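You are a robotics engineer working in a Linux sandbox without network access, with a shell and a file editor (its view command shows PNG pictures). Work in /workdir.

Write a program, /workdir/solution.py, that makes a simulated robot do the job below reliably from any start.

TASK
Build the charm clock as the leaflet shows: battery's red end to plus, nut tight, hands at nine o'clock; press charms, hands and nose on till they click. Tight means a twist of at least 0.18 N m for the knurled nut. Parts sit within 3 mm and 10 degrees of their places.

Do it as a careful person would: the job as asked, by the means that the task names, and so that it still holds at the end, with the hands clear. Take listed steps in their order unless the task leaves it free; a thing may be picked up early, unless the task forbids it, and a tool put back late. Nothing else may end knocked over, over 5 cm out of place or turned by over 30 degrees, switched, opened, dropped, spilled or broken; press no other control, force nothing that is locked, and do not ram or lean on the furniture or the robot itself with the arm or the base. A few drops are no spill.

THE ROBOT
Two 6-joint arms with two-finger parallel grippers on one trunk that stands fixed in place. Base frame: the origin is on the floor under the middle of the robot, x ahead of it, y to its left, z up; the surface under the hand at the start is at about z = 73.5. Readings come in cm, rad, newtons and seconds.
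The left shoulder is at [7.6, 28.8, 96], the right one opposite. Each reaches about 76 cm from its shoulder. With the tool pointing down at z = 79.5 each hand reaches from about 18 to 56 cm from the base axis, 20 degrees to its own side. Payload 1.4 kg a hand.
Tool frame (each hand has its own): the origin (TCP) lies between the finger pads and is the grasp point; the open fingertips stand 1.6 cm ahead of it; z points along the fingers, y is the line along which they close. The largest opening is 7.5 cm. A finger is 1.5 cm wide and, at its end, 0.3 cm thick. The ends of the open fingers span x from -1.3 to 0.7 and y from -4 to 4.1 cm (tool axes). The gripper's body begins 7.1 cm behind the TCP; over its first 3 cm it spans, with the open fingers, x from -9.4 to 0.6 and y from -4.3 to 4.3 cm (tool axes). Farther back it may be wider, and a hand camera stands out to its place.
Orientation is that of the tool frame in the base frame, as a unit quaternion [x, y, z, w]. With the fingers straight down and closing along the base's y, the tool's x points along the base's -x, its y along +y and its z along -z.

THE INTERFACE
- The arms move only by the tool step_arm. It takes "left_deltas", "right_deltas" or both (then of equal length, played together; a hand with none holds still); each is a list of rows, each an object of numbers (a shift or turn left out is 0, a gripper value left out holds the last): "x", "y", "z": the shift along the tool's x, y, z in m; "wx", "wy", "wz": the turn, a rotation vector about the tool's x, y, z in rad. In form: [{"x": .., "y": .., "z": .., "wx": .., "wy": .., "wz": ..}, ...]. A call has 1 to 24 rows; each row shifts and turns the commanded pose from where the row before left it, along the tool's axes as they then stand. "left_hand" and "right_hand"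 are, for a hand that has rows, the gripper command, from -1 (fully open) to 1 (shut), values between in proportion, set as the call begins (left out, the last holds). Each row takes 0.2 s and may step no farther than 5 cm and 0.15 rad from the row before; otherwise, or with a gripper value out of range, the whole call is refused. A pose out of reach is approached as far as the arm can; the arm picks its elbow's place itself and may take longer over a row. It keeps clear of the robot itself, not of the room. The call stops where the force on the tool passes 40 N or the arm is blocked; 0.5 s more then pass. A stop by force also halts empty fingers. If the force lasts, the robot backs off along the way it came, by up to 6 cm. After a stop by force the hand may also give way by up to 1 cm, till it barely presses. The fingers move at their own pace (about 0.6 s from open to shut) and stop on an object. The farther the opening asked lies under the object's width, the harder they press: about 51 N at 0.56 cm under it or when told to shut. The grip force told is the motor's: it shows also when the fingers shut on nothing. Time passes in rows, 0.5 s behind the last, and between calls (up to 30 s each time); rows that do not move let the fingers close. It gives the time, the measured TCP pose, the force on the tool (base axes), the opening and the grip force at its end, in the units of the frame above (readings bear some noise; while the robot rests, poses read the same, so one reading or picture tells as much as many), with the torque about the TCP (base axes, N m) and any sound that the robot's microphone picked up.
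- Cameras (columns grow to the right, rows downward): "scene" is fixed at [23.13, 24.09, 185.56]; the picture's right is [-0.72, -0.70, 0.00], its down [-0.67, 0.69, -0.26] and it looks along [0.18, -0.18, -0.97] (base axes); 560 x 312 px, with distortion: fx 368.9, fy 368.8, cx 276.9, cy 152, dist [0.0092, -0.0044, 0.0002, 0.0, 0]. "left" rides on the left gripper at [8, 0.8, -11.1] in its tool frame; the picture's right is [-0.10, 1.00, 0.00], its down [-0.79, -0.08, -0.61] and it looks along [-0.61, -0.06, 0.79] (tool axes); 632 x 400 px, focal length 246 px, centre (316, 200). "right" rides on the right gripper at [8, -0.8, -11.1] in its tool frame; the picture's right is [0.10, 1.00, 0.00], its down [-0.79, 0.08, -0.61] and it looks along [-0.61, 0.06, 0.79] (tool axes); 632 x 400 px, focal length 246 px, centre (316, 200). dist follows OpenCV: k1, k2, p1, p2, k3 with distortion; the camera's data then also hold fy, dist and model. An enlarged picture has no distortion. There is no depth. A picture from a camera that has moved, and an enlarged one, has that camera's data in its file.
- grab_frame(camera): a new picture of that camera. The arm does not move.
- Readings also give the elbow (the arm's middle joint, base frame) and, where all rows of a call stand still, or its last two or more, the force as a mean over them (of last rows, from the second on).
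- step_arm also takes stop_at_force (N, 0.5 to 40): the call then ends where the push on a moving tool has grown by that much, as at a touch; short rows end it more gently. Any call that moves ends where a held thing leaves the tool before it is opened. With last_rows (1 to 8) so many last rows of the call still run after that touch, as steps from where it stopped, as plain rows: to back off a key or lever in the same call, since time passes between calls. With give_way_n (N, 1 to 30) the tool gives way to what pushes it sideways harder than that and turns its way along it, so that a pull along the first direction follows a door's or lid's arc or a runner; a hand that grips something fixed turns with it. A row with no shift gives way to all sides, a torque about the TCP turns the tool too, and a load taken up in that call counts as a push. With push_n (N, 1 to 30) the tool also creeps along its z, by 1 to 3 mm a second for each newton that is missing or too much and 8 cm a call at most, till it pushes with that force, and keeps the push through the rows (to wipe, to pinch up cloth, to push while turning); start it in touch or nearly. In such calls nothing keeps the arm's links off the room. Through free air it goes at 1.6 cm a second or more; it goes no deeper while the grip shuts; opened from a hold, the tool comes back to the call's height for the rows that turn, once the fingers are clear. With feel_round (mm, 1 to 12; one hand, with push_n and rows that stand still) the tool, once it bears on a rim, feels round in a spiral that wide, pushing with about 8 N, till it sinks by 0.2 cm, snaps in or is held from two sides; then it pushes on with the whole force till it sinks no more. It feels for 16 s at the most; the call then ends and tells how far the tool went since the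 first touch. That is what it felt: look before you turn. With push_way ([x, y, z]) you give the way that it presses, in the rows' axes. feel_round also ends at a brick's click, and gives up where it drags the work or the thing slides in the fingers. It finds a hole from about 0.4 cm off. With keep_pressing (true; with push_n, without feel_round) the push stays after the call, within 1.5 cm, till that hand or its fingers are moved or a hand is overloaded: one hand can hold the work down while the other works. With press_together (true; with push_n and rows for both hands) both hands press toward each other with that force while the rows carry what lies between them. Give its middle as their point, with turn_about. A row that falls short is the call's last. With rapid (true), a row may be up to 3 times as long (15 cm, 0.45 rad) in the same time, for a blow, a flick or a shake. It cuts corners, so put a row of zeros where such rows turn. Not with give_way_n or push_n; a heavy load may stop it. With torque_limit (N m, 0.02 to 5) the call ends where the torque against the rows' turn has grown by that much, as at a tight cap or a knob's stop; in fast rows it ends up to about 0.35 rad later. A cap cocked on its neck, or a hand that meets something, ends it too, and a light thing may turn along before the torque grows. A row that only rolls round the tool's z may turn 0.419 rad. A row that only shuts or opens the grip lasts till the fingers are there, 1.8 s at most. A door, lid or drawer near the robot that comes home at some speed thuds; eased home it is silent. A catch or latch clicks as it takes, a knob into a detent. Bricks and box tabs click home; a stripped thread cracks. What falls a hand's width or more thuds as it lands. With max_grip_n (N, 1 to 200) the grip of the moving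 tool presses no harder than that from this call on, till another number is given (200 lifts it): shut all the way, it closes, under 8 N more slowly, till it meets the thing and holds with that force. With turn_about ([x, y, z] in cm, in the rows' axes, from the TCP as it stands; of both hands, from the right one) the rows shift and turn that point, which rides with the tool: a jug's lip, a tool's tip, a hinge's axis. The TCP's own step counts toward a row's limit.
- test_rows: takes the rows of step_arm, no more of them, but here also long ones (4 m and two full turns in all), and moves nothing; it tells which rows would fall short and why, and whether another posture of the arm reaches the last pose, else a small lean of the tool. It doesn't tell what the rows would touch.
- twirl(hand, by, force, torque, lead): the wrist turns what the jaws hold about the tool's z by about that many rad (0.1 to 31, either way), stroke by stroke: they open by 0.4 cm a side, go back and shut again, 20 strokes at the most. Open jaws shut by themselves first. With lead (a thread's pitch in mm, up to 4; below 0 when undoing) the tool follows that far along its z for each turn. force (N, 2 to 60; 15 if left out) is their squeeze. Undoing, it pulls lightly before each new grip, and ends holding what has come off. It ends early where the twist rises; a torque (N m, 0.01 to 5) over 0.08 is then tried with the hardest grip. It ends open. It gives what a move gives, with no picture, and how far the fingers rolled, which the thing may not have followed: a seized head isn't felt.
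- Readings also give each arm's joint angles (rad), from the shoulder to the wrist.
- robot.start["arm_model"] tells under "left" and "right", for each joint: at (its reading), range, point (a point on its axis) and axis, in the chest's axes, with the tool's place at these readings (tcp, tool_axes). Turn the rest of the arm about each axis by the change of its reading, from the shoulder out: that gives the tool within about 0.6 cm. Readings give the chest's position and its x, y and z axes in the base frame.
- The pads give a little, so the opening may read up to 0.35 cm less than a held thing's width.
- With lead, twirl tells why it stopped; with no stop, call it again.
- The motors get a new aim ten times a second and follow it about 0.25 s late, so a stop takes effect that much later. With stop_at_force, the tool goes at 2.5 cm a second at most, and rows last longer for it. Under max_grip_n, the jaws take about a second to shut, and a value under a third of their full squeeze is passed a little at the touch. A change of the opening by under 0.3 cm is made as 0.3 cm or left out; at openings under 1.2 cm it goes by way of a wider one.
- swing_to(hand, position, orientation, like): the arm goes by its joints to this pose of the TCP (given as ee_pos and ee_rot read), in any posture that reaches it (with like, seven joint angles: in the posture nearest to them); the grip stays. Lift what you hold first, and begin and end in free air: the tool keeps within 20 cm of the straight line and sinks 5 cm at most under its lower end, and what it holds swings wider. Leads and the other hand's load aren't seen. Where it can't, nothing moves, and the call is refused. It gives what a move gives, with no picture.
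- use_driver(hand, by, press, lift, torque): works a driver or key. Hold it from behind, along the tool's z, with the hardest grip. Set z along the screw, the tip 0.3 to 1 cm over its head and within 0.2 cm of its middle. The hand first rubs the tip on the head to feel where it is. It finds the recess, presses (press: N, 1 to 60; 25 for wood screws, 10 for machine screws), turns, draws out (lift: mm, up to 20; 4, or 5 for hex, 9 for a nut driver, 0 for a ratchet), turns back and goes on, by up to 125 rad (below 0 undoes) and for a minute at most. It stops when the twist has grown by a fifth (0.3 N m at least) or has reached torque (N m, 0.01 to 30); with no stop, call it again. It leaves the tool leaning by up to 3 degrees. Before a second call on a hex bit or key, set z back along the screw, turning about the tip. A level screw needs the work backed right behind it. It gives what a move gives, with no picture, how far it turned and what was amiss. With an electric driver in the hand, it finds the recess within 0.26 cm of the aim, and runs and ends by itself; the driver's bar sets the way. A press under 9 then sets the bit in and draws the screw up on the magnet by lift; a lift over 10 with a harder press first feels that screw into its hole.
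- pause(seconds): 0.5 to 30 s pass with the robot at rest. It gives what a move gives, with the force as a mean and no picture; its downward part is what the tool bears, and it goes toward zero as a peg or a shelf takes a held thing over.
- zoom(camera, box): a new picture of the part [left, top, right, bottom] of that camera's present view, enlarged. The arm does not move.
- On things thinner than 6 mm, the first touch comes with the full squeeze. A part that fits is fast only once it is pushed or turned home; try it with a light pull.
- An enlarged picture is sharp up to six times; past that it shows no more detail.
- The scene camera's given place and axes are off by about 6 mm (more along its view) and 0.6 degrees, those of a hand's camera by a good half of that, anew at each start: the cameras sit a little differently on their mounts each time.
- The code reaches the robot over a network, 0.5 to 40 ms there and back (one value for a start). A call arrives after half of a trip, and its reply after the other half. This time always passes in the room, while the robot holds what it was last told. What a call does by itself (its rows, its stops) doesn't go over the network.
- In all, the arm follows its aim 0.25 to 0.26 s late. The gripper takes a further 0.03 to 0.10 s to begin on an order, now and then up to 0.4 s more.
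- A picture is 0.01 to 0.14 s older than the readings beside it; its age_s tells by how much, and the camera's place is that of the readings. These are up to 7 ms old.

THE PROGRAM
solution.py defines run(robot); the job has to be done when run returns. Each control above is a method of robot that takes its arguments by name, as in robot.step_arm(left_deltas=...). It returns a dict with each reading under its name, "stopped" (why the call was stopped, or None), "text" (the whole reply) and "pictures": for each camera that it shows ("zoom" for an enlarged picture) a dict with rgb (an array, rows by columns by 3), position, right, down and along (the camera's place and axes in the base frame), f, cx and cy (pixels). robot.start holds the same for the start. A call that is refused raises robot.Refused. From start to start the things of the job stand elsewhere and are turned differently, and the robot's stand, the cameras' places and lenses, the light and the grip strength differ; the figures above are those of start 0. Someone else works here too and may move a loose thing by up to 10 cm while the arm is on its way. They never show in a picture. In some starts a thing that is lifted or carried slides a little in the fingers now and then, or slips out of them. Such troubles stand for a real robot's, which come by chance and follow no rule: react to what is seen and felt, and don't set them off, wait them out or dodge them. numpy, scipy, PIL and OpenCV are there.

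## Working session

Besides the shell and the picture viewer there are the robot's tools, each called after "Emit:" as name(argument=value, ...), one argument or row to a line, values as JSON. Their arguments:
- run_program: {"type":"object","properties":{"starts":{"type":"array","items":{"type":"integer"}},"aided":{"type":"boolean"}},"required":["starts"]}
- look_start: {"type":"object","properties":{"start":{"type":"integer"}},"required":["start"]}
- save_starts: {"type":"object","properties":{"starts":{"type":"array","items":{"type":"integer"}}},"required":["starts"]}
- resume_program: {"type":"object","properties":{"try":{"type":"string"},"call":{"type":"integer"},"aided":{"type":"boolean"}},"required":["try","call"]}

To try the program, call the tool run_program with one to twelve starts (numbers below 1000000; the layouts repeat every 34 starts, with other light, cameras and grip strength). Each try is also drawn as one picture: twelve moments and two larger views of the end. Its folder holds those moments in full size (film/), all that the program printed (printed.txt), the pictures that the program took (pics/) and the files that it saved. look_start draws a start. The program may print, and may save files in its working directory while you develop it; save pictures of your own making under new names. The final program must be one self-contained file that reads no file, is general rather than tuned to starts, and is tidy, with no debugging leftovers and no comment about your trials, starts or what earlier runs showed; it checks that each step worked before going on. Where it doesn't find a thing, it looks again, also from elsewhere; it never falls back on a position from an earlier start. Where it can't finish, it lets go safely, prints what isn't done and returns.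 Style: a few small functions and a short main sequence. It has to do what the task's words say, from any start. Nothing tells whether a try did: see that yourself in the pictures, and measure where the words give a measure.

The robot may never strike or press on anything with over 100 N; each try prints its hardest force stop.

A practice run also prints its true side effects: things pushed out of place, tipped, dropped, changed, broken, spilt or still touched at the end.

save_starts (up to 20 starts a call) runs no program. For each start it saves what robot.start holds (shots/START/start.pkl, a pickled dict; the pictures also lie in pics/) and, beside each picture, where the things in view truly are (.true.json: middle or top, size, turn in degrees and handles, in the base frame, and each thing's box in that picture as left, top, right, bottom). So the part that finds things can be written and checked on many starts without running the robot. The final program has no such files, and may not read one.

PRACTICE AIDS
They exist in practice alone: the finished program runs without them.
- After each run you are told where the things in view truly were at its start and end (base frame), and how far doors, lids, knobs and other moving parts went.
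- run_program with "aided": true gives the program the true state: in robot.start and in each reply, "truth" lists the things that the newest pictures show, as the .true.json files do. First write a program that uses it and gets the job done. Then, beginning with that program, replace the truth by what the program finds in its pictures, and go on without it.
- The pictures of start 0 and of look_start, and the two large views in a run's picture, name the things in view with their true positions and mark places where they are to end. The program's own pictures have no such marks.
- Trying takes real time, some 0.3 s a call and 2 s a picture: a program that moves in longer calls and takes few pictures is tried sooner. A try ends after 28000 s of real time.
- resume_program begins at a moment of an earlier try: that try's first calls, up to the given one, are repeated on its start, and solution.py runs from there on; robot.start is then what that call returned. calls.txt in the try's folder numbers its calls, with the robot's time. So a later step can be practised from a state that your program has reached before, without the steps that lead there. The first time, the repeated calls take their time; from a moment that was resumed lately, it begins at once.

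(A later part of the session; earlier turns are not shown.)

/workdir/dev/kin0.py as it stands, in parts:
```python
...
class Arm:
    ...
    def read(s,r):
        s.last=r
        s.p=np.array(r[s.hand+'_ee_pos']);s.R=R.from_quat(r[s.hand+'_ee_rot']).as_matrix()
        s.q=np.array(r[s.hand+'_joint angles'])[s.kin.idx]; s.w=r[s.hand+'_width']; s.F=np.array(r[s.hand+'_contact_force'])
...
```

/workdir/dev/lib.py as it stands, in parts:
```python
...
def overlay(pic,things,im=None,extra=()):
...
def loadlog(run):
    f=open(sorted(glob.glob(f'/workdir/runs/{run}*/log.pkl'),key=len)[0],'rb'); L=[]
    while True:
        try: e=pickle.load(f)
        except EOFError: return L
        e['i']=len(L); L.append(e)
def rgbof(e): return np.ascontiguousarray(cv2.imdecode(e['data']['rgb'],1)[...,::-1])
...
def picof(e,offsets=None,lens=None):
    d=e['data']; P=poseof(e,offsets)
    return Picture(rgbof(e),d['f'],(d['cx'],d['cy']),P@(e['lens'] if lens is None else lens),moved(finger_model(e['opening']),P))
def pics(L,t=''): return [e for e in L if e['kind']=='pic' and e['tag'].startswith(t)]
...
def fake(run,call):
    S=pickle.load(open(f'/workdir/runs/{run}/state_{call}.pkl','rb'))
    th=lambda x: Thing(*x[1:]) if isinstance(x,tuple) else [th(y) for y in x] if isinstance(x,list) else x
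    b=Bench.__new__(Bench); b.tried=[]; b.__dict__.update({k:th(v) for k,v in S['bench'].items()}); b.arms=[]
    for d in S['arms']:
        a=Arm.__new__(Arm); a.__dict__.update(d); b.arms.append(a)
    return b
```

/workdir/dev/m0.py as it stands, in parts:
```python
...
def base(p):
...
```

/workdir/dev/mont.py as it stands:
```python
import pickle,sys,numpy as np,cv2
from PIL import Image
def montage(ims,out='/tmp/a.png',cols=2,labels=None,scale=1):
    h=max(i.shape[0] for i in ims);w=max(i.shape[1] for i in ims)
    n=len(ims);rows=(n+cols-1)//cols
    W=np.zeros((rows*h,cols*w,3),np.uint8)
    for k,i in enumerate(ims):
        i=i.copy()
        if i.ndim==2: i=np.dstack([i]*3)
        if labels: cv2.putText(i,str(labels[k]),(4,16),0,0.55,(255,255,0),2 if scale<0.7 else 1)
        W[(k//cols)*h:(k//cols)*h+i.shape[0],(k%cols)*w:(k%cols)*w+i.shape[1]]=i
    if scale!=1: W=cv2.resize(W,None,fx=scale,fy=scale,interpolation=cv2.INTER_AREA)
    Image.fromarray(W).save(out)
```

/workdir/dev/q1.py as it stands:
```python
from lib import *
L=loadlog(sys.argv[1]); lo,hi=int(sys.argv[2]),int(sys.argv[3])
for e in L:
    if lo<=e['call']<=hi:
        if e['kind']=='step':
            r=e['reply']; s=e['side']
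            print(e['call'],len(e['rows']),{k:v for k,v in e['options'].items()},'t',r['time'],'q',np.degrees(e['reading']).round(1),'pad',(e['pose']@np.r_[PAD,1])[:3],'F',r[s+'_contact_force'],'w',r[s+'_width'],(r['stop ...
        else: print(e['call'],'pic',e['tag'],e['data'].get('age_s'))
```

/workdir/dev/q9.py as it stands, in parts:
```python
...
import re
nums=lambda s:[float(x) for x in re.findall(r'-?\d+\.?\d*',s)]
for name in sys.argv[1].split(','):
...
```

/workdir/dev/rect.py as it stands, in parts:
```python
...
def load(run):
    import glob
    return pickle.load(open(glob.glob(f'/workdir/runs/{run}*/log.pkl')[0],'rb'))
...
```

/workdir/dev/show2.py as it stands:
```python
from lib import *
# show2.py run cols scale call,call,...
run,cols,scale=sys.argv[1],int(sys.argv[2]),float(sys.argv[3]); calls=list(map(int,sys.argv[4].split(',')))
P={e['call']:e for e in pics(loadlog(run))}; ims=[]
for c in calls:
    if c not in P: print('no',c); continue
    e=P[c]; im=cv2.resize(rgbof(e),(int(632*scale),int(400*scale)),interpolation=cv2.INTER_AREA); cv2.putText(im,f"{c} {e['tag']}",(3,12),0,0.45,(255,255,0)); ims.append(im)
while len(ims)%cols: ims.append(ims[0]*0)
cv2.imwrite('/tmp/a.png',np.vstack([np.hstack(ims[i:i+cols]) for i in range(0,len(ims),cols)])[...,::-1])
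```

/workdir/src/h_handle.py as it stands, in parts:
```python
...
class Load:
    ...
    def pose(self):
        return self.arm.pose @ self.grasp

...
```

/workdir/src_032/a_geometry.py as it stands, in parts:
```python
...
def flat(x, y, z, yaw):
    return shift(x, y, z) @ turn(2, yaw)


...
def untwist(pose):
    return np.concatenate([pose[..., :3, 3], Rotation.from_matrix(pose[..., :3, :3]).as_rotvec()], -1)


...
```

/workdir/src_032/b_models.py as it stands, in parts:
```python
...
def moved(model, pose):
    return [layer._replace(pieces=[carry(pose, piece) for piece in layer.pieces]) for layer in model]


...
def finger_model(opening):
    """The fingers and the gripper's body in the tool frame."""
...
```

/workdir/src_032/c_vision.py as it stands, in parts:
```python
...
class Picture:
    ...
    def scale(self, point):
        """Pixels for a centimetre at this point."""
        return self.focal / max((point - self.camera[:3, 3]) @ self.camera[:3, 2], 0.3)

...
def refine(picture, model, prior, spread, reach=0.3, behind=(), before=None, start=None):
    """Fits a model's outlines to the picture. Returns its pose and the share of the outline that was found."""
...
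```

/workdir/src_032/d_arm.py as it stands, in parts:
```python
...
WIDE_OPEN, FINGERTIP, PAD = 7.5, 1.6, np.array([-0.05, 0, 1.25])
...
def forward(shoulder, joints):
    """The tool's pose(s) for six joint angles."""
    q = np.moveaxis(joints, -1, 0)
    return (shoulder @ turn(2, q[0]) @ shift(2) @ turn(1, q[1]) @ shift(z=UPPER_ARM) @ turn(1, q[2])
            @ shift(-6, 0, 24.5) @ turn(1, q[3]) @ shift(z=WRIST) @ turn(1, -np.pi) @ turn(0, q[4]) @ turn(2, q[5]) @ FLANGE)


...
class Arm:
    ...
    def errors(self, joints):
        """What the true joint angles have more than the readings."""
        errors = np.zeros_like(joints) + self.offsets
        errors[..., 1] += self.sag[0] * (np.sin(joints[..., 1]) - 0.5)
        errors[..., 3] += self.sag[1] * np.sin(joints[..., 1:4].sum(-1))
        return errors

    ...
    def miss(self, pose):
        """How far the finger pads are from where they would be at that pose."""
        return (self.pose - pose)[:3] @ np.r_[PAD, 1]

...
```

```bash
cd /workdir/dev; python - <<'E'
from lib import *
L=loadlog('032_start15'); P={e['call']:e for e in pics(L,'cal')}; ims=[]
for c in (49,76,149):
    e=P[c]; pic=picof(e); pose=e['pose']
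    f,share=refine(pic,finger_model(e['opening']),pose,[0.3]*3+[0.006]*3,0.6,before=[])
    print(c,share,untwist(inv(pose)@f)*[1,1,1,57,57,57],e['opening'],pic.scale(pose[:3,3]))
    ims.append(overlay(pic,[moved(finger_model(e['opening']),pose)]))
    ims.append(overlay(pic,[moved(finger_model(e['opening']),f)]))
cv2.imwrite('/tmp/a.png',np.vstack([np.hstack(ims[i:i+2]) for i in range(0,len(ims),2)])[...,::-1])
E
grep "\] cal " ../runs/032_start15/text.txt | tail -1 | cut -c1-250;  grep "\] cal 8" ../runs/032_start*/text.txt | cut -c1-250 | sed 's/.*start//'
```

```text
49 0.10805723071098328 [ 0.03  0.04  0.   -0.    0.   -0.  ] 7.49 39.87835484829303
76 0.4309004247188568 [ 0.42 -0.01  0.13 -0.03  0.05  0.01] 7.49 35.86996351044914
149 0.9700804948806763 [ 0.34 -0.26 -0.66 -0.   -0.09 -0.11] 7.49 49.23383087513253
[164] cal 8 1.61 [45.75 19.99] [-0.48  0.54 -0.35  3.17  0.71  2.41] [-1.04  0.17  0.3   0.07 -0.06 -0.91 -0.34 -2.77  0.93  1.93  1.25 -0.28 -0.01]
14/text.txt:[30] cal 8 0.38 [45.93 -0.06] [-0.01 -0.03  0.27 -0.85  0.78 -0.91] [-0.99  0.43 -0.09 -0.1   0.7   0.65  0.19  0.31 -0.44 -0.29 -0.78 -0.3   0.59]
14/text.txt:[72] cal 8 0.48 [45.93 -0.06] [-0.17 -0.33  0.54  0.87  0.66  1.  ] [-0.74  0.26  0.23 -0.05  0.76 -0.99  0.91  0.64  0.3  -0.98  0.41  0.89  0.1 ]
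15/text.txt:[32] cal 8 0.48 [45.74 19.96] [-0.    0.05  0.39  0.8  -0.67  0.97] [-1.13  1.04  0.16  0.07  1.13  0.84  1.   -0.8  -0.58 -0.04 -0.28 -0.71 -0.34]
15/text.txt:[118] cal 8 0.46 [45.75 19.99] [ 0.    0.25  0.28  0.83 -0.43  1.18] [-1.51  1.15  0.16  0.06  1.11  0.29  0.84 -0.82 -0.59 -0.03 -0.24 -0.68 -0.4 ]
15/text.txt:[164] cal 8 1.61 [45.75 19.99] [-0.48  0.54 -0.35  3.17  0.71  2.41] [-1.04  0.17  0.3   0.07 -0.06 -0.91 -0.34 -2.77  0.93  1.93  1.25 -0.28 -0.01]
16/text.txt:[34] cal 8 0.43 [45.75  9.83] [-0.02 -0.06  0.41  1.42  0.59 -2.8 ] [-0.54  0.7   0.23 -0.14  0.52  1.29  0.32  0.67 -0.44 -0.64 -0.02 -0.93  0.51]
16/text.txt:[74] cal 8 0.35 [45.75  9.83] [ 0.23  0.21 -0.08  2.16  0.33  0.96] [-1.05  0.02  0.34 -0.14  0.54 -1.36  0.42 -1.07  0.56  0.62 -0.08 -0.12  0.22]
17/text.txt:[31] cal 8 0.3 [51.14  5.06] [-0.02  0.19 -0.04  3.48  2.46  2.54] [-0.23 -0.15  0.42 -0.17 -0.08  0.66 -0.54  1.38  0.64 -1.12 -0.18 -0.29 -0.26]
17/text.txt:[70] cal 8 0.39 [51.14  5.06] [ 0.41  0.14 -0.07  1.7   0.45 -1.12] [-1.2   0.05  0.47 -0.2   0.62 -0.62  0.69 -0.52  0.14  0.17 -0.27  0.63  0.1 ]
18/text.txt:[30] cal 8 0.4 [45.69 -0.16] [-0.   -0.16  0.15  0.96 -0.69 -0.88] [-0.84  0.27  0.14  0.03  0.68  0.76  1.04  1.15  0.04 -0.79  0.5   0.25  0.26]
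18/text.txt:[72] cal 8 0.38 [45.69 -0.16] [-0.32 -0.09 -0.19 -2.57  1.83  5.15] [-0.21  0.09 -0.46 -0.06  0.67 -1.36  0.3   0.17  0.2   0.96 -1.04  0.29 -0.44]
19/text.txt:[30] cal 8 0.34 [45.65  9.83] [ 0.    0.16  0.43 -2.48 -2.11 -3.26] [-0.79  0.8  -0.28  0.1   0.9   0.78 -0.15 -0.65 -0.22  1.49  0.37 -0.65 -0.52]
19/text.txt:[70] cal 8 0.35 [45.65  9.83] [ 0.65  0.23 -0.04  1.71 -3.71 -0.2 ] [-0.94  0.06  0.05  0.12  0.24 -0.41 -0.34  0.01  1.02 -0.46 -0.51 -1.08 -0.11]
2/text.txt:[32] cal 8 0.35 [45.65  4.85] [ 0.   -0.11  0.46  3.27 -1.72 -0.85] [-1.25  0.38  0.49  0.12  0.5   0.68  0.93 -0.7  -1.   -0.69 -0.23 -0.68 -0.19]
2/text.txt:[71] cal 8 1.02 [45.65  4.85] [-0.1   1.   -1.64 -4.48  0.07  1.01] [ 0.04 -0.06 -0.99 -0.1   0.49 -1.05 -0.43 -0.   -0.69  1.15  0.22  0.26 -0.04]
3/text.txt:[30] cal 8 0.47 [45.63  9.89] [ 0.   -0.52  0.31  0.83 -1.01  1.46] [-1.2   1.1   0.14  0.11  0.69  0.93  1.48  1.31 -0.75  1.36  0.34  1.15  0.26]
3/text.txt:[69] cal 8 0.43 [45.63  9.89] [-0.88  0.59  0.05  1.34  1.85  0.99] [-1.61 -0.15  0.02 -0.03  0.81 -1.25 -0.15  1.97  0.49 -0.69 -0.72  0.17  0.37]
4/text.txt:[31] cal 8 0.37 [45.98  4.96] [-0.02 -0.16 -0.07 -0.94  1.61  0.79] [-0.96  0.86 -0.15 -0.14  0.67  0.78  0.67 -0.42 -1.24 -0.01  0.71 -0.51  0.46]
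4/text.txt:[71] cal 8 0.44 [45.98  4.96] [ 0.71  0.63  0.01  1.27 -0.22  1.15] [-1.2   0.34  0.33 -0.15  0.51 -0.78 -0.74  1.05 -1.25 -0.83  0.01 -0.06 -0.36]
6/text.txt:[32] cal 8 0.38 [45.9   4.92] [-0.01 -0.1   0.08  1.77  0.59 -1.08] [-0.99  0.37  0.22 -0.09  0.34  0.58  0.46  0.15 -0.94 -0.83  0.4  -0.49  0.14]
6/text.txt:[72] cal 8 0.43 [45.9   4.92] [0.14 0.58 0.18 1.44 0.71 2.59] [-0.92  0.24  0.32 -0.11  0.8  -0.83 -0.39  0.45 -0.82  0.18 -0.62  0.15 -0.1 ]
7/text.txt:[30] cal 8 0.41 [45.9  15.15] [-0.01 -0.12  0.19  2.59  1.37  3.45] [-0.96  1.08  0.36 -0.05  0.59  0.38  1.18 -0.37 -1.34 -1.31 -0.69 -0.56 -0.18]
7/text.txt:[68] cal 8 0.38 [45.9  15.15] [ 0.37 -0.02  0.12  4.7   0.41  3.44] [-0.66 -0.15  0.82 -0.05 -0.38 -0.81  0.01  1.35 -1.   -0.55  0.06 -0.62 -0.12]
8/text.txt:[30] cal 8 0.39 [46.19 -0.  ] [-0.03 -0.01  0.21 -0.95  3.01 -0.13] [-0.43  0.36 -0.11 -0.29  0.94  1.11  0.35 -0.95  0.22  0.93 -0.23 -0.63  0.05]
8/text.txt:[73] cal 8 0.43 [46.19 -0.  ] [ 0.94 -0.08  0.27 -0.46 -1.27 -3.02] [-0.51  0.02  0.15 -0.18  0.46 -0.69 -0.28 -0.21  0.54  1.22  0.29 -0.58 -0.36]
```

View /tmp/a.png

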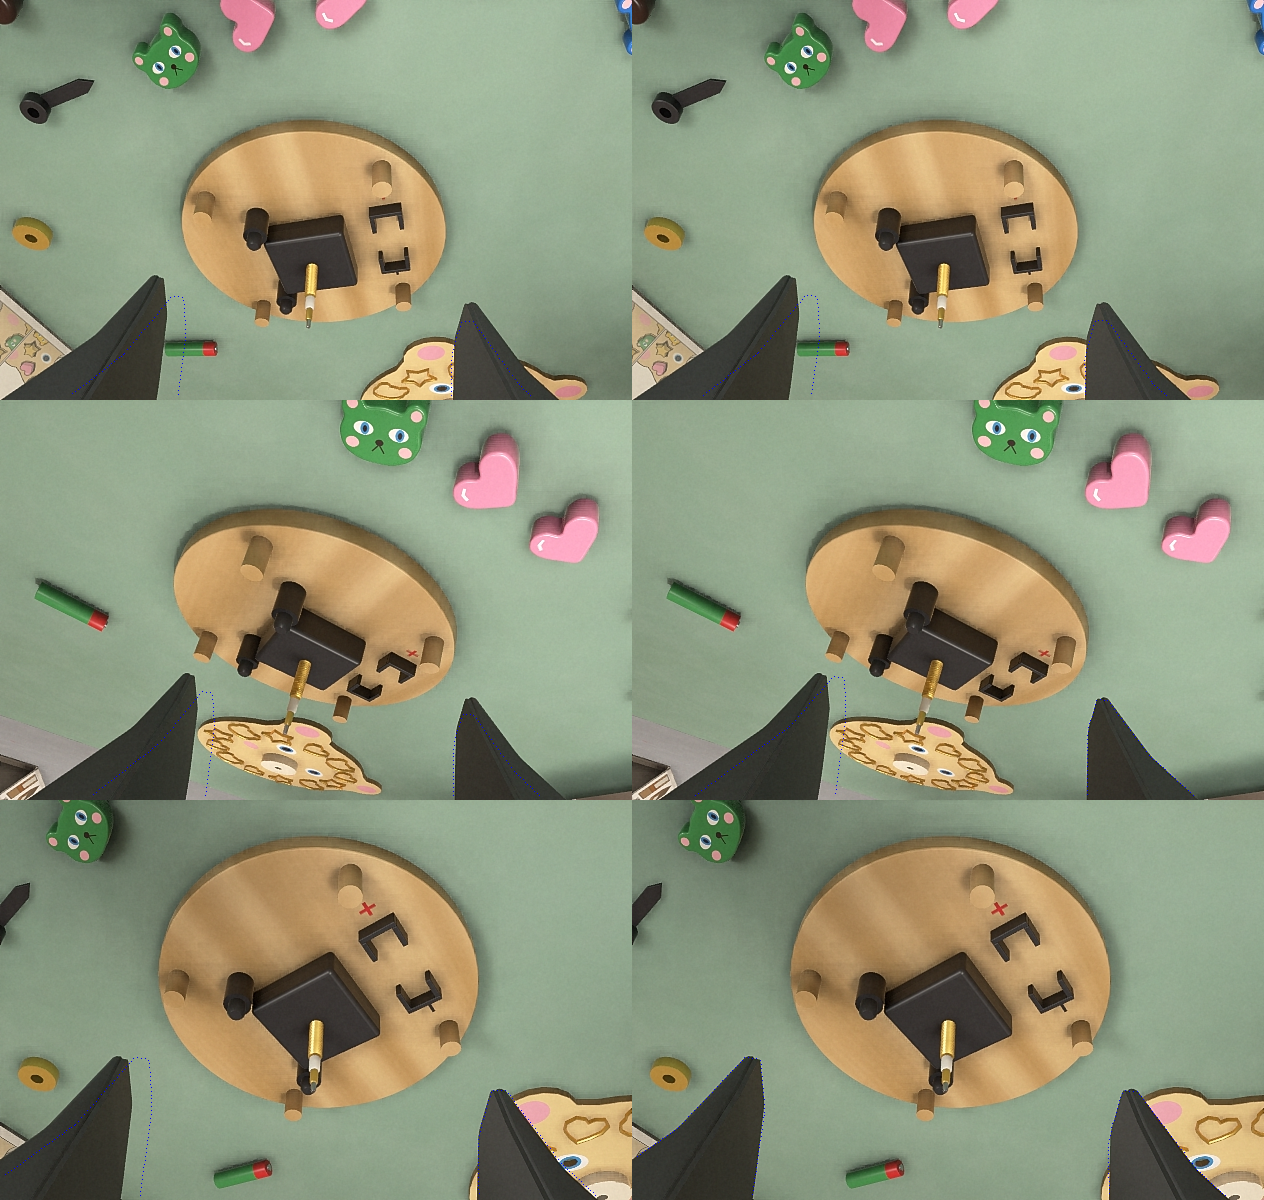

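```bash
cd /workdir/runs; awk -F'[][]' '$2<=80' 032_start2/text.txt | grep -E "seen|large|TROUBLE|cal " | cut -c1-100 | awk '/seen/{printf "%s%s/%s ",$1,$3,$4;next} /cal /{printf "(%s) ",$4;next}{print}'; echo; cat 03[12]_start*/text.txt 029*/text.txt | grep "\] seen" | awk '{b=int($3*20)/20; f=int($4*10)/10; B[b]++; F[f]++} END{for(k in B) print "base",k,B[k]; for(k in F) print "finger",k,F[k]}' | sort | tr '\n' ';'
```

```text
[3] large base [0.47, 0.79]
[6] large base [0.79]
[6]0.79/0.94 (0.07) [9] large base [0.88]
[9]0.88/0.9 (0.1) [13]0.85/0.99 (0.27) [17]0.85/0.96 (0.38) [21]0.8/0.95 (0.37) [25]0.92/0.97 (0.36) [29]0.84/0.99 (0.35) [32]0.91/0.96 (0.35) [34] large dial [0.93, 0.41]
[49] large base [0.89, 0.3]
[49]0.89/0.99 (0.09) [52] large base [0.92]
[52]0.92/0.98 (0.19) [55]0.87/1.0 (0.47) [59]0.89/0.77 (0.49) [62]0.94/0.99 (0.48) [65]0.89/0.99 (0.47) [68]0.9/0.9 (0.99) [71]0.92/0.95 (1.02) 
base 0 22;base 0.05 14;base 0.1 10;base 0.15 4;base 0.2 2;base 0.25 12;base 0.3 9;base 0.35 15;base 0.4 15;base 0.45 23;base 0.5 24;base 0.55 37;base 0.6 40;base 0.65 49;base 0.7 94;base 0.75 132;base 0.8 311;base 0.85 416;base 0.9 411;base 0.95 158;base 1 5;finger 0 1266;finger 0.1 8;finger 0.2 1;finger 0.3 3;finger 0.4 7;finger 0.5 1;finger 0.6 2;finger 0.7 12;finger 0.8 54;finger 0.9 411;finger 1 38;
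```

```bash
cd /workdir/dev; cat > n6.py <<'E'
from lib import *
import sys
def sights(run,side,lo=0,hi=1e9):
    L=loadlog(run); b=fake(run,min(int(f.split('_')[-1][:-4]) for f in glob.glob(f'/workdir/runs/{run}/state_*')))
    return b,[e for e in pics(L,'cal') if e['side']==side and lo<=e['call']<=hi]
b,E=sights('032_start2','right'); arm=b.arms[1]; ims=[]
for e in E:
    P=forward(arm.shoulder,e['reading']+arm.errors(e['reading'])); d=e['data']
    pic=Picture(rgbof(e),d['f'],(d['cx'],d['cy']),P@arm.lens,moved(finger_model(e['opening']),P))
    pose,share=refine(pic,b.base.model,b.base.pose,(1,1,1,.04,.04,.04),1.2)
    print(e['call'],round(share,2),untwist(inv(b.base.pose)@pose)*[1,1,1,57,57,57],np.degrees(e['reading']).round(0),d['age_s'])
E
python n6.py; python q1.py 032_start2 63 71 | cut -c1-150
```

```text
49 0.89 [ 0.11 -0.18 -0.07 -0.19 -0.07 -0.14] [37. 30. 77. 57.  6. 21.] 0.033
52 0.92 [-0.03  0.    0.01  0.04  0.04  0.09] [ 17.  -7. 140.  14.  26.  43.] 0.041
55 0.87 [-0.03  0.06 -0.02  0.05 -0.05  0.11] [ 47.  63.  30.  87. -15. -75.] 0.024
59 0.88 [ 0.11 -0.02 -0.06  0.11  0.13  0.11] [ 3. 38. 79. 65. 45. 99.] 0.018
62 0.94 [ 0.04 -0.04  0.03  0.03  0.05  0.15] [ 48.  28.  83.  55. -11. -72.] 0.032
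65 0.88 [ 0.03 -0.1  -0.04  0.03  0.05  0.02] [ 24.  48.  50.  80.  21. -74.] 0.035
68 0.9 [-0.16  0.51  0.17 -0.12 -0.03 -0.09] [20. 61. 31. 87. 30. 58.] 0.033
71 0.92 [-0.09  0.06  0.03  0.   -0.05 -0.3 ] [ 43.   8. 125.  18.  -4.  11.] 0.029
63 12 {} t 126.2 q [ 24.4  48.   49.8  79.8  20.7 -74.3] pad [43.27 -0.9  93.58] F [-1.1, -0.2, -0.9] w 7.51  ["right joints allow a turn about the to
64 3 {'right_hand': -1.0} t 127.3 q [ 24.4  48.1  49.7  79.8  20.7 -74.3] pad [43.28 -0.9  93.58] F [-1.6, -0.7, 0.0] w 7.51  ["right joints allow a t
65 pic cal 0.035
66 22 {} t 132.5 q [19.9 60.9 30.9 86.7 30.  57.7] pad [48.76 -7.79 89.19] F [1.3, 0.4, 0.8] w 7.51  ["right joints allow a turn about the tool's z of
67 3 {'right_hand': -1.0} t 133.6 q [19.9 60.9 31.  86.6 30.  57.7] pad [48.76 -7.8  89.18] F [1.4, 0.8, 0.7] w 7.51  ["right joints allow a turn abou
68 pic cal 0.033
69 17 {} t 137.9 q [ 42.8   8.  125.7  17.8  -3.9  11.2] pad [32.88 -5.76 86.52] F [-1.0, -0.3, -0.5] w 7.51  ["right joints allow a turn about the to
70 3 {'right_hand': -1.0} t 139.0 q [ 42.8   7.9 125.2  17.8  -3.9  11.2] pad [33.14 -5.52 86.87] F [0.3, -1.2, -1.2] w 7.51  ["right joints allow a t
71 pic cal 0.029
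```

```bash
cd /workdir/dev; cat > n7.py <<'E'
from lib import *
out=[]
for run in sorted(glob.glob('/workdir/runs/03[12]_start*')):
    run=run.split('/')[-1]; L=loadlog(run); b=fake(run,min(int(f.split('_')[-1][:-4]) for f in glob.glob(f'/workdir/runs/{run}/state_*')))
    byc={e['call']:e for e in L}
    for arm in b.arms:
        for e in [e for e in pics(L,'cal') if e['side']==arm.side]:
            P=forward(arm.shoulder,e['reading']+arm.errors(e['reading'])); d=e['data']
            pic=Picture(rgbof(e),d['f'],(d['cx'],d['cy']),P@arm.lens,moved(finger_model(e['opening']),P))
            pose,share=refine(pic,b.base.model,b.base.pose,(1,1,1,.04,.04,.04),1.2)
            if share<0.7: continue
            A=flat(*b.base.pose[:3,3],e['reading'][0]); r=untwist(inv(A)@pose@inv(b.base.pose)@A)*[1,1,1,57,57,57]
            k=e['call']-2; prev=byc[k-1]['reading'] if k-1 in byc and byc[k-1]['side']==arm.side else e['reading']
            out.append((run,arm.side,e['call'],e['reading'],prev,r,byc[e['call']-1]['reply'][arm.side+'_joint angles']))
pickle.dump(out,open('/tmp/res.pkl','wb'))
E
python n7.py; python - <<'E'
import pickle,numpy as np
np.set_printoptions(precision=2,suppress=True,linewidth=170)
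O=pickle.load(open('/tmp/res.pkl','rb'))
q=np.degrees([o[3] for o in O]); r=np.array([o[5] for o in O])
for lo,hi in((20,33),(33,40),(40,55),(55,80),(80,110),(110,170)):
    m=(q[:,2]>=lo)&(q[:,2]<hi); print(lo,hi,m.sum(),'mean',r[m].mean(0),'sd',r[m].std(0))
for i in np.argsort(-np.linalg.norm(r[:,:3],axis=1))[:10]: print(O[i][0],O[i][1],O[i][2],q[i].round(0),np.degrees(O[i][4]).round(0),r[i])
E
```

```text
20 33 14 mean [ 0.07 -0.01  0.02 -0.01 -0.01  0.01] sd [0.16 0.05 0.05 0.04 0.1  0.08]
33 40 14 mean [ 0.01 -0.   -0.01 -0.    0.02  0.02] sd [0.1  0.03 0.02 0.06 0.1  0.1 ]
40 55 79 mean [-0.02  0.   -0.01 -0.   -0.03  0.  ] sd [0.05 0.04 0.03 0.08 0.07 0.12]
55 80 103 mean [-0.02 -0.01 -0.01 -0.01 -0.02 -0.02] sd [0.04 0.05 0.04 0.08 0.07 0.13]
80 110 96 mean [ 0.01  0.    0.02  0.01 -0.03  0.02] sd [0.03 0.04 0.03 0.08 0.08 0.12]
110 170 43 mean [ 0.   -0.01  0.01 -0.01  0.03 -0.02] sd [0.03 0.03 0.03 0.08 0.06 0.14]
032_start2 right 68 [20. 61. 31. 87. 30. 58.] [ 24.  48.  50.  80.  21. -74.] [ 0.54 -0.02  0.17  0.02  0.12 -0.09]
032_start15 right 55 [22. 61. 35. 76. 43. 78.] [ 53.   5. 130.   0.  -4.  11.] [ 0.33 -0.02  0.04 -0.04 -0.26  0.13]
031_start9 left 28 [-28.  64.  28.  89.  -2.  40.] [-47.  52.  58.  73.  20. -63.] [ 0.27 -0.03  0.07 -0.06  0.1  -0.01]
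032_start15 right 140 [21. 57. 42. 71. 43. 77.] [ 53.   2. 133.  -3.  -3.   9.] [ 0.23 -0.04  0.01 -0.02 -0.23  0.02]
032_start2 right 49 [37. 30. 77. 57.  6. 21.] [37. 30. 77. 57.  6. 21.] [-0.21  0.02 -0.07  0.06  0.19 -0.14]
032_start14 right 47 [37. 46. 60. 66.  0.  0.] [37. 46. 60. 66.  0.  0.] [-0.04 -0.16 -0.08 -0.04  0.08 -0.2 ]
031_start9 left 13 [-39.  56.  45.  84.  15.  88.] [-38.  57.  44.  84.  13.  75.] [-0.17 -0.02  0.   -0.17  0.02 -0.27]
032_start15 right 67 [41. 58. 33. 70. 18. 42.] [51. 28. 94. 23.  0.  0.] [ 0.16 -0.03  0.03  0.06  0.05 -0.02]
032_start15 left 24 [-25.  34.  82.  65.  17.  96.] [-25.  35.  81.  66.  17.  91.] [ 0.12  0.08  0.07 -0.13 -0.22 -0.24]
032_start15 right 73 [ 59.  43.  46.  71. -11.  10.] [ 32.  14. 119.  10.  27.  16.] [-0.09 -0.11 -0.05 -0.11  0.04 -0.17]
```

```bash
cd /workdir/dev; python - <<'E'
from lib import *
O=pickle.load(open('/tmp/res.pkl','rb'))
q=np.array([o[3] for o in O]); r=np.array([o[5] for o in O]); J=np.array([o[6] for o in O])
np.set_printoptions(precision=3)
for i in np.argsort(q[:,2])[:22]: print(O[i][0],O[i][1],O[i][2],q[i,1:4],J[i,[1,3,4]]-q[i,1:4],r[i,[0,2,4]].round(2))
L=loadlog('032_start2')
for e in L:
    if e['call'] in(66,67): print(e['reply']['text'])
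E
```

```text
031_start13 right 56 [1.164 0.447 1.297] [ 0.002 -0.005  0.003] [ 0.01  0.02 -0.26]
031_start1 right 50 [1.05  0.462 1.371] [ 0.001 -0.001 -0.001] [-0.04 -0.   -0.05]
031_start9 left 28 [1.125 0.485 1.549] [-0.008  0.014 -0.008] [0.27 0.07 0.1 ]
031_start1 right 59 [1.096 0.518 1.246] [-0.005  0.011 -0.007] [-0.05 -0.   -0.12]
032_start2 right 55 [1.101 0.523 1.519] [-0.001  0.002 -0.001] [ 0.06 -0.02 -0.  ]
031_start9 right 66 [1.018 0.524 1.483] [-0.     0.001 -0.001] [ 0.02 -0.    0.11]
031_start11 right 64 [1.079 0.528 1.509] [ 0.001 -0.001  0.001] [ 0.02 -0.01 -0.08]
032_start18 right 57 [1.056 0.533 1.498] [ 0.003 -0.008  0.006] [ 0.03 -0.02  0.07]
031_start10 right 58 [1.022 0.535 1.446] [-0.003  0.006 -0.004] [-0.04 -0.02  0.03]
032_start2 right 68 [1.063 0.541 1.512] [ 0.    -0.     0.001] [0.54 0.17 0.12]
031_start9 right 57 [1.119 0.542 1.488] [-0.002  0.004 -0.003] [ 0.11  0.02 -0.12]
031_start12 right 57 [1.005 0.572 1.377] [-0.    -0.001  0.   ] [-0.08  0.03  0.02]
032_start15 right 67 [1.019 0.572 1.226] [-0.003  0.004 -0.003] [0.16 0.03 0.05]
031_start11 right 60 [1.063 0.574 1.489] [ 0.005 -0.009  0.005] [ 0.02  0.02 -0.06]
031_start10 right 72 [0.96  0.587 1.412] [-0.002  0.003 -0.002] [-0.02 -0.04 -0.02]
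031_start13 right 59 [0.874 0.6   1.293] [ 0. -0. -0.] [-0.01  0.    0.03]
032_start15 right 55 [1.073 0.607 1.329] [ 0.002 -0.005  0.004] [ 0.33  0.04 -0.26]
031_start9 right 60 [1.1   0.615 1.305] [-0.002  0.005 -0.003] [-0.09 -0.03  0.12]
031_start9 left 31 [1.056 0.622 1.468] [ 0.002 -0.004  0.003] [ 0.01 -0.    0.03]
031_start9 right 51 [1.064 0.625 1.425] [-0.003  0.005 -0.003] [-0.11  0.01 -0.06]
031_start11 right 72 [1.092 0.644 1.487] [ 0.001 -0.     0.   ] [ 0.11 -0.02  0.18]
031_start13 right 65 [1.001 0.645 1.082] [-0.003  0.006 -0.005] [-0.06 -0.05  0.13]
time: 132.5
left_ee_pos: [18.88, 52.99, 97.82]
left_ee_rot: [-0.489, 0.872, 0.023, 0.016]
left_contact_force: [0.7, 0.3, -0.2]
left_mean force: [0.57, 0.56, 0.26]
left_wrist_torque: [0.04, -0.02, 0.02]
left_width: 7.51
left_grip_force: 0.0
left_joint angles: [-1.042, 0.086, 0.0, 1.737, 1.267, 1.593, -0.021]
left_elbow: [8.2, 33.69, 122.3]
right_ee_pos: [49.46, -8.98, 90.33]
right_ee_rot: [-0.607, 0.751, 0.241, 0.096]
right_contact_force: [1.3, 0.4, 0.8]
right_mean force: [0.56, 0.61, 0.41]
right_wrist_torque: [-0.02, 0.01, -0.04]
right_width: 7.51
right_grip_force: 0.1
right_joint angles: [0.344, 1.063, 0.0, 0.541, 1.513, 1.045, -1.007]
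right_elbow: [29.6, -21.49, 108.79]
right joints allow a turn about the tool's z of: [0.0, -1.047]
chest position: [0.01, -0.01, 95.99]
chest axes: [[1.0, 0.0, 0.0], [0.0, 1.0, 0.0], [0.0, 0.0, 1.0]]
time: 133.6
left_ee_pos: [18.87, 52.97, 97.79]
left_ee_rot: [-0.489, 0.872, 0.023, 0.016]
left_contact_force: [0.8, 1.0, 0.7]
left_mean force: [0.64, 0.64, 0.13]
left_wrist_torque: [-0.03, 0.03, 0.03]
left_width: 7.51
left_grip_force: 0.0
left_joint angles: [-1.042, 0.086, 0.0, 1.737, 1.267, 1.593, -0.021]
left_elbow: [8.2, 33.69, 122.3]
right_ee_pos: [49.46, -8.99, 90.32]
right_ee_rot: [-0.607, 0.751, 0.241, 0.096]
right_contact_force: [1.4, 0.8, 0.7]
right_mean force: [0.96, 0.33, 0.59]
right_wrist_torque: [-0.05, 0.04, 0.01]
right_width: 7.51
right_grip_force: 0.1
right_joint angles: [0.344, 1.063, 0.0, 0.541, 1.513, 1.045, -1.007]
right_elbow: [29.6, -21.49, 108.79]
right joints allow a turn about the tool's z of: [0.0, -1.047]
chest position: [0.01, -0.01, 95.99]
chest axes: [[1.0, 0.0, 0.0], [0.0, 1.0, 0.0], [0.0, 0.0, 1.0]]
```

```bash
cd /workdir/dev; cat > n8.py <<'E'
from lib import *
import collections
nums=lambda s:[float(x) for x in re.findall(r'-?\d+\.?\d*',s)]
R=[]
for run in sorted(glob.glob('/workdir/runs/'+sys.argv[1]+'_start*')):
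    T=open(run+'/text.txt').read().split('\n'); L=loadlog(run.split('/')[-1]); byc={e['call']:e for e in L}
    for i,l in enumerate(T):
        if 'MISS ' not in l: continue
        name=re.search(r'MISS (.*) (left|right)',l).group(1); c=int(l[1:l.index(']')]); v=nums(l[l.index('miss'):]); m=np.array(v[:3]); e=byc[c]
        ray=(e['pose']@e['lens'])[:3,3]-(e['pose']@np.r_[PAD,1])[:3]; d=ray[:2]/norm(ray[:2])
        nxt=[x for x in T[i+1:i+8] if 'press' not in x and '>>' not in x][:2]
        ok=any('truth' in x for x in nxt); pressed='press' in T[i+1]
        R.append(dict(run=run.split('/')[-1],call=c,name=name,along=m[:2]@d,across=m[1]*d[0]-m[0]*d[1],z=m[2],ok=ok,pressed=pressed,slope=norm(ray[:2])/ray[2],tips=v[3]))
pickle.dump(R,open('/tmp/miss.pkl','wb'))
for k in ['battery','dial','nut','bear','heart','star','hour','minute','nose']:
    for ok in (True,False):
        S=[r for r in R if k in r['name'] and r['ok']==ok and not (r['run'].endswith('16') and r['call']>821)]
        if S: A=np.array([[r['along'],r['across'],r['z'],r['tips']] for r in S]); print(k,ok,len(S),'mean',np.median(A,0),'sd',A.std(0), 'pressed',sum(r['pressed'] for r in S))
E
python n8.py 032; python - <<'E'
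import pickle,numpy as np
R=pickle.load(open('/tmp/miss.pkl','rb'))
seq=[]
for r in R:
    seq.append(r)
    if r['ok']:
        if len(seq)>=4 and r['name']!='dial': print(r['run'],r['call'],r['name'],'slope %.1f'%r['slope'],' '.join('(%.1f,%.1f,%.1f)%s'%(s['along'],s['across'],s['z'],'p'*s['pressed']) for s in seq[-13:] if s['run']==r['run']))
        seq=[]
E
```

```text
battery True 12 mean [0.58 0.18 3.54 0.24] sd [0.65 0.29 1.7  0.13] pressed 11
dial True 12 mean [ 0.13  0.31 -0.97  0.9 ] sd [0.52 0.51 0.43 0.09] pressed 0
dial False 7 mean [-1.64  0.04 50.72  1.04] sd [2.09 1.61 2.86 0.07] pressed 0
nut True 21 mean [ 0.17 -0.07  4.66  0.35] sd [0.79 0.33 2.25 0.11] pressed 9
nut False 5 mean [-1.1  -0.52 13.07  0.35] sd [1.52 2.26 9.66 0.1 ] pressed 0
bear True 46 mean [-0.14 -0.04  1.06  0.59] sd [0.47 0.26 0.42 0.1 ] pressed 46
bear False 34 mean [ 0.65 -0.04  2.91  0.53] sd [2.28 1.37 1.48 0.1 ] pressed 4
heart True 44 mean [ 0.51 -0.02  2.04  0.56] sd [0.6  0.37 0.49 0.09] pressed 44
heart False 30 mean [ 0.26 -0.24  3.54  0.58] sd [1.87 2.08 1.5  0.14] pressed 7
star True 41 mean [ 0.15 -0.    1.41  0.65] sd [0.5  0.37 0.51 0.12] pressed 41
star False 16 mean [-0.49  1.63  3.27  0.62] sd [1.6  2.28 0.46 0.1 ] pressed 1
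hour True 10 mean [-0.56 -0.15  0.45  0.32] sd [0.96 0.37 0.44 0.13] pressed 10
hour False 5 mean [-2.34 -0.01 21.55  0.33] sd [1.23 1.4  7.24 0.08] pressed 0
minute True 9 mean [-1.01  0.05  0.76  0.28] sd [0.61 0.38 1.23 0.1 ] pressed 9
minute False 4 mean [-0.   -0.2  12.11  0.38] sd [1.63 0.72 1.95 0.1 ] pressed 0
nose True 9 mean [-0.03  0.16  0.31  0.16] sd [0.76 0.42 0.55 0.08] pressed 6
nose False 4 mean [1.65 2.49 4.73 0.17] sd [2.57 2.67 0.6  0.04] pressed 3
032_start14 715 heart slope 1.3 (-2.0,-0.2,0.3) (-3.0,-0.3,-0.3) (-0.6,1.5,1.7)p (2.7,-1.8,1.4) (-1.0,-1.0,1.0)p (2.8,1.3,1.0) (-0.1,-1.3,0.7)p (-2.4,1.0,0.8) (1.2,-0.7,1.1)p (0.3,-0.0,1.7)p
032_start15 606 green bear slope 0.6 (1.5,2.1,5.4) (-1.7,0.7,5.4) (1.0,-0.4,5.4) (-0.8,-1.1,5.5) (2.6,0.0,5.3) (-0.8,-0.9,5.4) (1.8,-0.6,5.2) (-0.2,0.2,5.1) (-2.7,-0.6,5.1) (-0.2,0.4,1.0)p
032_start15 865 red bear slope 0.8 (-0.7,-0.0,0.8)p (4.0,-0.0,2.4) (-0.0,-0.0,0.7)p (0.1,2.4,2.2) (2.2,-2.0,2.3) (-0.9,0.2,0.7)p (-0.6,-0.4,0.8)p (-4.0,0.4,2.2) (2.6,-0.3,1.9) (-1.8,1.4,2.6) (-0.1,-0.2,0.7)p
032_start15 1432 minute hand slope 0.6 (1.1,-1.0,13.7) (1.8,0.9,13.1) (-2.2,0.1,11.2) (-1.3,0.2,-0.8)p
032_start17 213 battery slope 0.8 (1.3,0.4,5.9)p
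032_start17 632 green bear slope 0.8 (-6.2,1.5,3.0) (3.9,-0.1,2.9) (2.8,-1.7,3.0) (-0.3,0.1,1.2)p
032_start17 888 heart slope 0.6 (-0.9,-3.0,4.3) (1.4,3.3,4.4) (-0.3,1.8,4.3)p (1.2,-0.6,2.6)p
032_start17 1170 star slope 0.7 (1.6,-1.8,3.0) (-2.9,1.8,2.6) (1.0,-1.3,2.5)p (3.0,1.4,2.7) (-0.6,-0.0,0.7)p
032_start18 867 star slope 0.7 (0.4,3.2,4.1) (-0.2,-2.0,3.7) (-1.1,-2.3,3.2) (0.6,0.3,1.4)p
```

```bash
cd /workdir/runs; awk -F'[][]' '$2>=690 && $2<=866' 032_start15/text.txt | grep -E "route|MISS|press|held|gripped|grasp" | cut -c1-130 | head -42;  awk -F'[][]' '$2>=474 && $2<=530' 032_start15/text.txt | grep -E "route|MISS|press|held|gripped|grasp" | cut -c1-130; cd ../dev; python - <<'E'
from lib import *
ims=[]
for run,calls in(('032_start15',None),):
    pass
E
```

```text
[690] route red bear [ 43.36 -14.55] 1.24 right [44. -4.] pitch 0.0 width 3.17
[701] gripped 3.1 3.17 [-0.33 -0.4  -0.05] 50.4
[702] held red bear [0.82] [ 0.05  0.14  0.01 -0.17  0.07 -1.45] 3.1
[702]    grasp error [-0.03 -0.34 -0.08] tips 0.48
[706] held red bear [0.75] [ 0.01 -0.02  0.03  0.06 -0.15  0.32] 3.1
[710] route red bear [43.65 -4.2 ] 0.15 left final pitch 12.0 width 3.17
[720] gripped 3.13 3.17 [ 0.26  0.06 -0.12] 50.3
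[721] held red bear [0.83] [ 0.   -0.3   0.05  0.03 -0.38  0.81] 3.13
[721]    grasp error [ 0.01  0.13 -0.16] tips 0.4
[725] held red bear [0.89] [ 0.01 -0.03  0.03 -0.31 -0.24 -0.19] 3.13
[730]    MISS red bear left aim [0. 0.] miss [ 0.67 -0.01  0.85] tips 0.38
[731]    press 8 [1.1, -0.8, 7.9] False
[732]    press 16 [1.1, 0.0, 15.0] False
[733]    press 22 [1.8, -0.3, 18.3] False
[738] held red bear [0.82] [ 0.    0.    0.   -0.09 -0.03 -0.16] 3.13
[743]    MISS red bear left aim [-0.33  0.01] miss [-3.96  0.35  2.38] tips 0.37
[748] held red bear [0.81] [-0.    0.01 -0.01  0.06  0.1  -0.17] 3.13
[752]    MISS red bear left aim [ 0.67 -0.17] miss [0.02 0.01 0.74] tips 0.38
[753]    press 8 [0.5, 0.2, 10.7] False
[754]    press 16 [0.9, 1.0, 18.1] False
[755]    press 22 [-0.4, 1.9, 22.8] False
[760] held red bear [0.84] [-0.    0.01 -0.01  0.13 -0.12 -0.22] 3.13
[766]    MISS red bear left aim [ 0.66 -0.17] miss [-0.29 -2.34  2.23] tips 0.39
[771] held red bear [0.81] [ 0.   -0.    0.    0.04  0.01 -0.06] 3.13
[777]    MISS red bear left aim [0.8  0.83] miss [-2.    2.19  2.26] tips 0.39
[782] held red bear [0.83] [-0.    0.01 -0.01  0.14 -0.01 -0.15] 3.13
[786]    MISS red bear left aim [ 1.8  -0.17] miss [ 0.89 -0.26  0.67] tips 0.4
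[787]    press 8 [0.8, 0.3, 10.7] False
[788]    press 16 [0.6, 0.2, 17.9] False
[789]    press 22 [-0.2, 0.5, 20.8] False
[794] held red bear [0.86] [-0.   -0.01  0.01 -0.05 -0.   -0.06] 3.13
[798]    MISS red bear left aim [ 1.35 -0.05] miss [0.6  0.37 0.8 ] tips 0.39
[799]    press 8 [-0.6, 1.4, 7.2] False
[800]    press 16 [-0.7, -0.2, 14.8] False
[801]    press 22 [1.4, 0.1, 22.6] False
[806] held red bear [0.79] [ 0.    0.01 -0.01  0.13  0.06 -0.  ] 3.13
[812]    MISS red bear left aim [ 1.06 -0.23] miss [ 3.99 -0.7   2.16] tips 0.4
[817] held red bear [0.79] [ 0.    0.   -0.    0.06  0.01 -0.04] 3.13
[823]    MISS red bear left aim [0.06 0.12] miss [-2.54  0.47  1.94] tips 0.4
[830] held red bear [0.84] [-0.01 -0.03  0.02 -0.32 -0.24 -0.27] 3.13
[836] route red bear [29.91 11.92] 1.02 left final pitch 6.0 width 2.4
[844] gripped 2.23 2.4 [-0.19 -0.07  0.03] 47.6
[474] route green bear [49.47  5.09] 0.15 left final pitch 12.0 width 3.17
[483] gripped 3.1 3.17 [ 0.28 -0.29  0.26] 50.0
[484] held green bear [0.06, 0.08, 0.08, 0.06] [ 0.04 -0.07 -0.01 -0.   -0.05  1.03] 3.1
[484]    grasp error [-0.01 -0.09 -0.03] tips 0.53
[488] held green bear [0.06, 0.07, 0.14, 0.09] [-0.06  0.03  0.    0.01 -0.03  2.1 ] 3.1
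[493]    MISS green bear left aim [0. 0.] miss [-1.68 -1.99  5.44] tips 0.53
[498] held green bear [0.06, 0.07, 0.14, 0.1] [-0.04  0.04  0.02 -0.02 -0.02  1.67] 3.1
[503]    MISS green bear left aim [0.84 0.99] miss [ 1.66 -0.86  5.43] tips 0.53
[508] held green bear [0.06, 0.07, 0.14, 0.08] [-0.05  0.05  0.02 -0.03  0.03  0.82] 3.1
[514]    MISS green bear left aim [0.01 1.43] miss [-0.93  0.47  5.38] tips 0.53
[519] held green bear [0.07, 0.07, 0.13, 0.07] [-0.04  0.04  0.03 -0.06  0.05 -0.67] 3.1
[524]    MISS green bear left aim [0.48 1.19] miss [0.89 1.05 5.51] tips 0.53
[529] held green bear [0.06, 0.07, 0.14, 0.08] [-0.05  0.06  0.01 -0.06  0.02  1.29] 3.1
```

```bash
cd /workdir/dev; python show2.py 032_start15 3 0.8 477,480,484,488,498,582; awk -F'[][]' '$2>=474 && $2<=484' ../runs/032_start15/text.txt | cut -c1-130; cat ../runs/032_start*/text.txt | grep "\] held" | sed -E 's/^\[[0-9]+\] held ([a-z ]+) \[([^]]*)\].*/\1:\2/' | python -c "
import sys,collections,numpy as np
D=collections.defaultdict(list)
for l in sys.stdin:
    n,v=l.split(':'); D[n].append(max(eval('['+v+']')))
for n,v in D.items(): print(n,len(v),np.percentile(v,[0,2,5,25,50]).round(2))"
```

```text
[474] nut gap -0.06 0.74
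[474] SNAP nut
[474] STEP 3 green bear
[474] route green bear [49.47  5.09] 0.15 left final pitch 12.0 width 3.17
[477] hover green bear 0.67 0.17 0.67 [0.18 0.24 0.06] 0.66 z 0.03
[480]    round 0.46 by reading [-0.21 -0.01 -0.05] seen [-0.19  0.   -0.03]
[483] gripped 3.1 3.17 [ 0.28 -0.29  0.26] 50.0
[484] held green bear [0.06, 0.08, 0.08, 0.06] [ 0.04 -0.07 -0.01 -0.   -0.05  1.03] 3.1
[484]    grasp error [-0.01 -0.09 -0.03] tips 0.53
battery 47 [0.32 0.36 0.54 0.65 0.71]
dial 31 [0.79 0.81 0.84 0.89 0.92]
nut 48 [0.24 0.57 0.59 0.66 0.75]
green bear 68 [0.06 0.1  0.13 0.6  0.75]
blue bear 29 [0.7  0.71 0.72 0.78 0.82]
yellow bear 35 [0.72 0.73 0.75 0.78 0.82]
red bear 51 [0.69 0.71 0.72 0.8  0.84]
heart 134 [0.42 0.45 0.49 0.59 0.72]
star 198 [0.19 0.55 0.56 0.66 0.78]
hour hand 39 [0.21 0.22 0.26 0.77 0.92]
minute hand 36 [0.46 0.57 0.72 0.83 0.9 ]
nose 26 [0.38 0.44 0.5  0.58 0.82]
```

View /tmp/a.png

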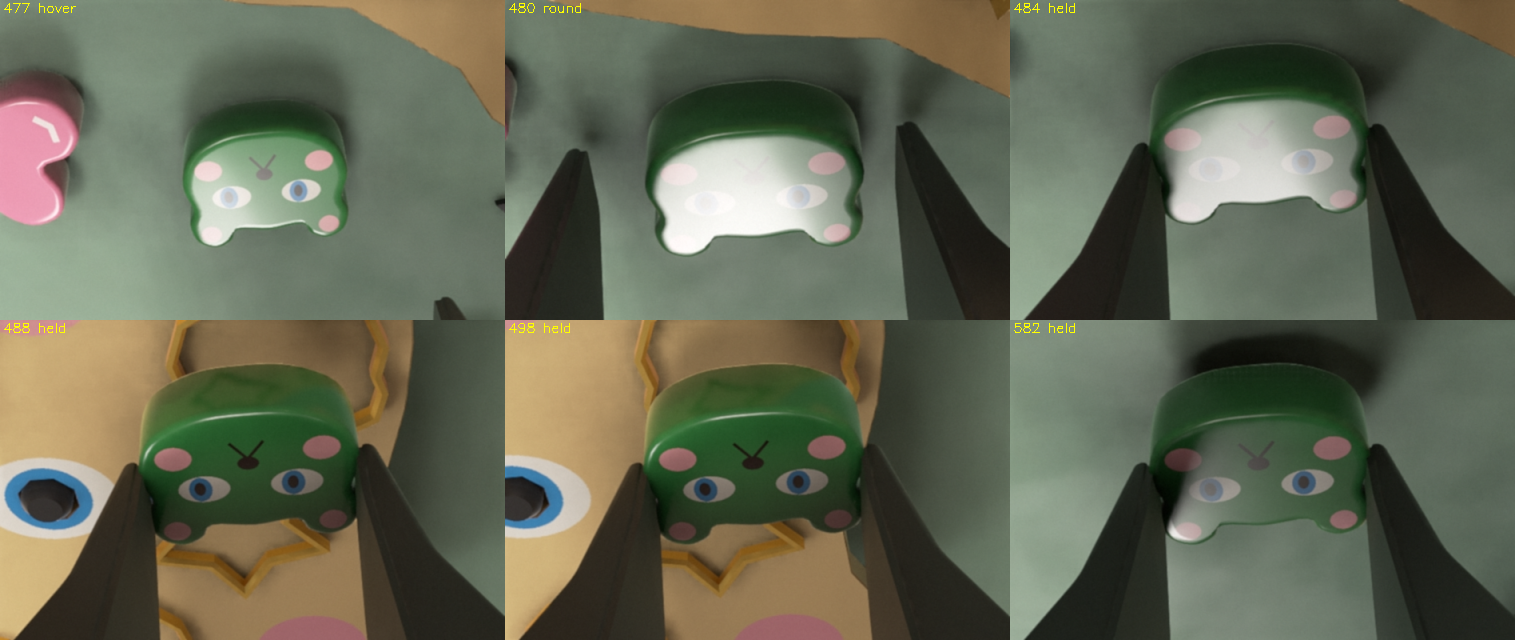

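```bash
cd /workdir/dev; python q1.py 032_start15 476 485 | cut -c1-150; cat > n9.py <<'E'
from lib import *
for pre in ('031','032'):
    D=[];G=[]
    for run in sorted(glob.glob(f'/workdir/runs/{pre}_start*')):
        L=loadlog(run.split('/')[-1]); pad=lambda e:(e['pose']@np.r_[PAD,1])[:3]
        for i,e in enumerate(L):
            if e['kind']=='step' and e['options'].get('max_grip_n')==6:
                D.append(pad(L[i-1])-pad(L[i-2])); G.append(pad(L[i+1])-pad(L[i-1]))
    D=np.array(D);G=np.array(G)
    print(pre,len(D),'relax',D.mean(0),D.std(0),np.percentile(norm(D,axis=1),[50,90,99]),'shut',G.mean(0),G.std(0),np.percentile(norm(G,axis=1),[50,90,99]))
E
python n9.py
```

```text
476 7 {'left_hand': -0.3786666666666667} t 1045.6 q [-30.6  57.7  58.5  51.5  -6.  -34.9] pad [49.87  5.   78.9 ] F [0.2, 0.7, 0.7] w 5.18  ["left joi
477 pic hover 0.043
478 7 {'left_hand': -0.2186666666666668} t 1048.2 q [-30.4  60.3  60.9  47.2  -6.7 -35.4] pad [49.63  5.17 75.73] F [-0.2, -0.3, -0.4] w 4.57  ["left 
479 7 {} t 1050.1 q [-30.4  61.8  61.   46.2  -6.7 -35. ] pad [49.48  5.23 74.5 ] F [-0.7, 0.9, -0.6] w 4.57  ["left joints allow a turn about the too
480 pic round 0.047
481 3 {} t 1051.4 q [-30.4  61.9  60.8  46.1  -6.7 -35. ] pad [49.6   5.14 74.49] F [-3.0, 1.6, 0.0] w 4.57  ["left joints allow a turn about the tool
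482 3 {'max_grip_n': 6, 'left_hand': 1.0} t 1053.5 q [-30.4  61.9  60.1  46.2  -6.7 -35. ] pad [49.9   4.97 74.78] F [-1.9, 0.8, 0.2] w 3.17  ["left j
483 3 {'max_grip_n': 200, 'left_hand': 1.0} t 1054.6 q [-30.4  61.9  60.1  46.1  -6.7 -35. ] pad [49.96  4.94 74.79] F [1.2, -0.2, 1.1] w 3.1  ["left 
484 pic held 0.033
485 6 {} t 1056.9 q [-30.4  58.9  57.1  51.9  -6.7 -34.9] pad [50.03  4.88 78.47] F [1.7, 0.1, -0.3] w 3.1  ["left joints allow a turn about the tool'
031 151 relax [ 0.03 -0.01  0.03] [0.1  0.07 0.13] [0.09 0.28 0.67] shut [ 0.01 -0.    0.  ] [0.06 0.06 0.1 ] [0.05 0.2  0.4 ]
032 311 relax [0.02 0.   0.03] [0.09 0.06 0.11] [0.08 0.23 0.51] shut [0.02 0.   0.  ] [0.08 0.06 0.07] [0.07 0.2  0.36]
```

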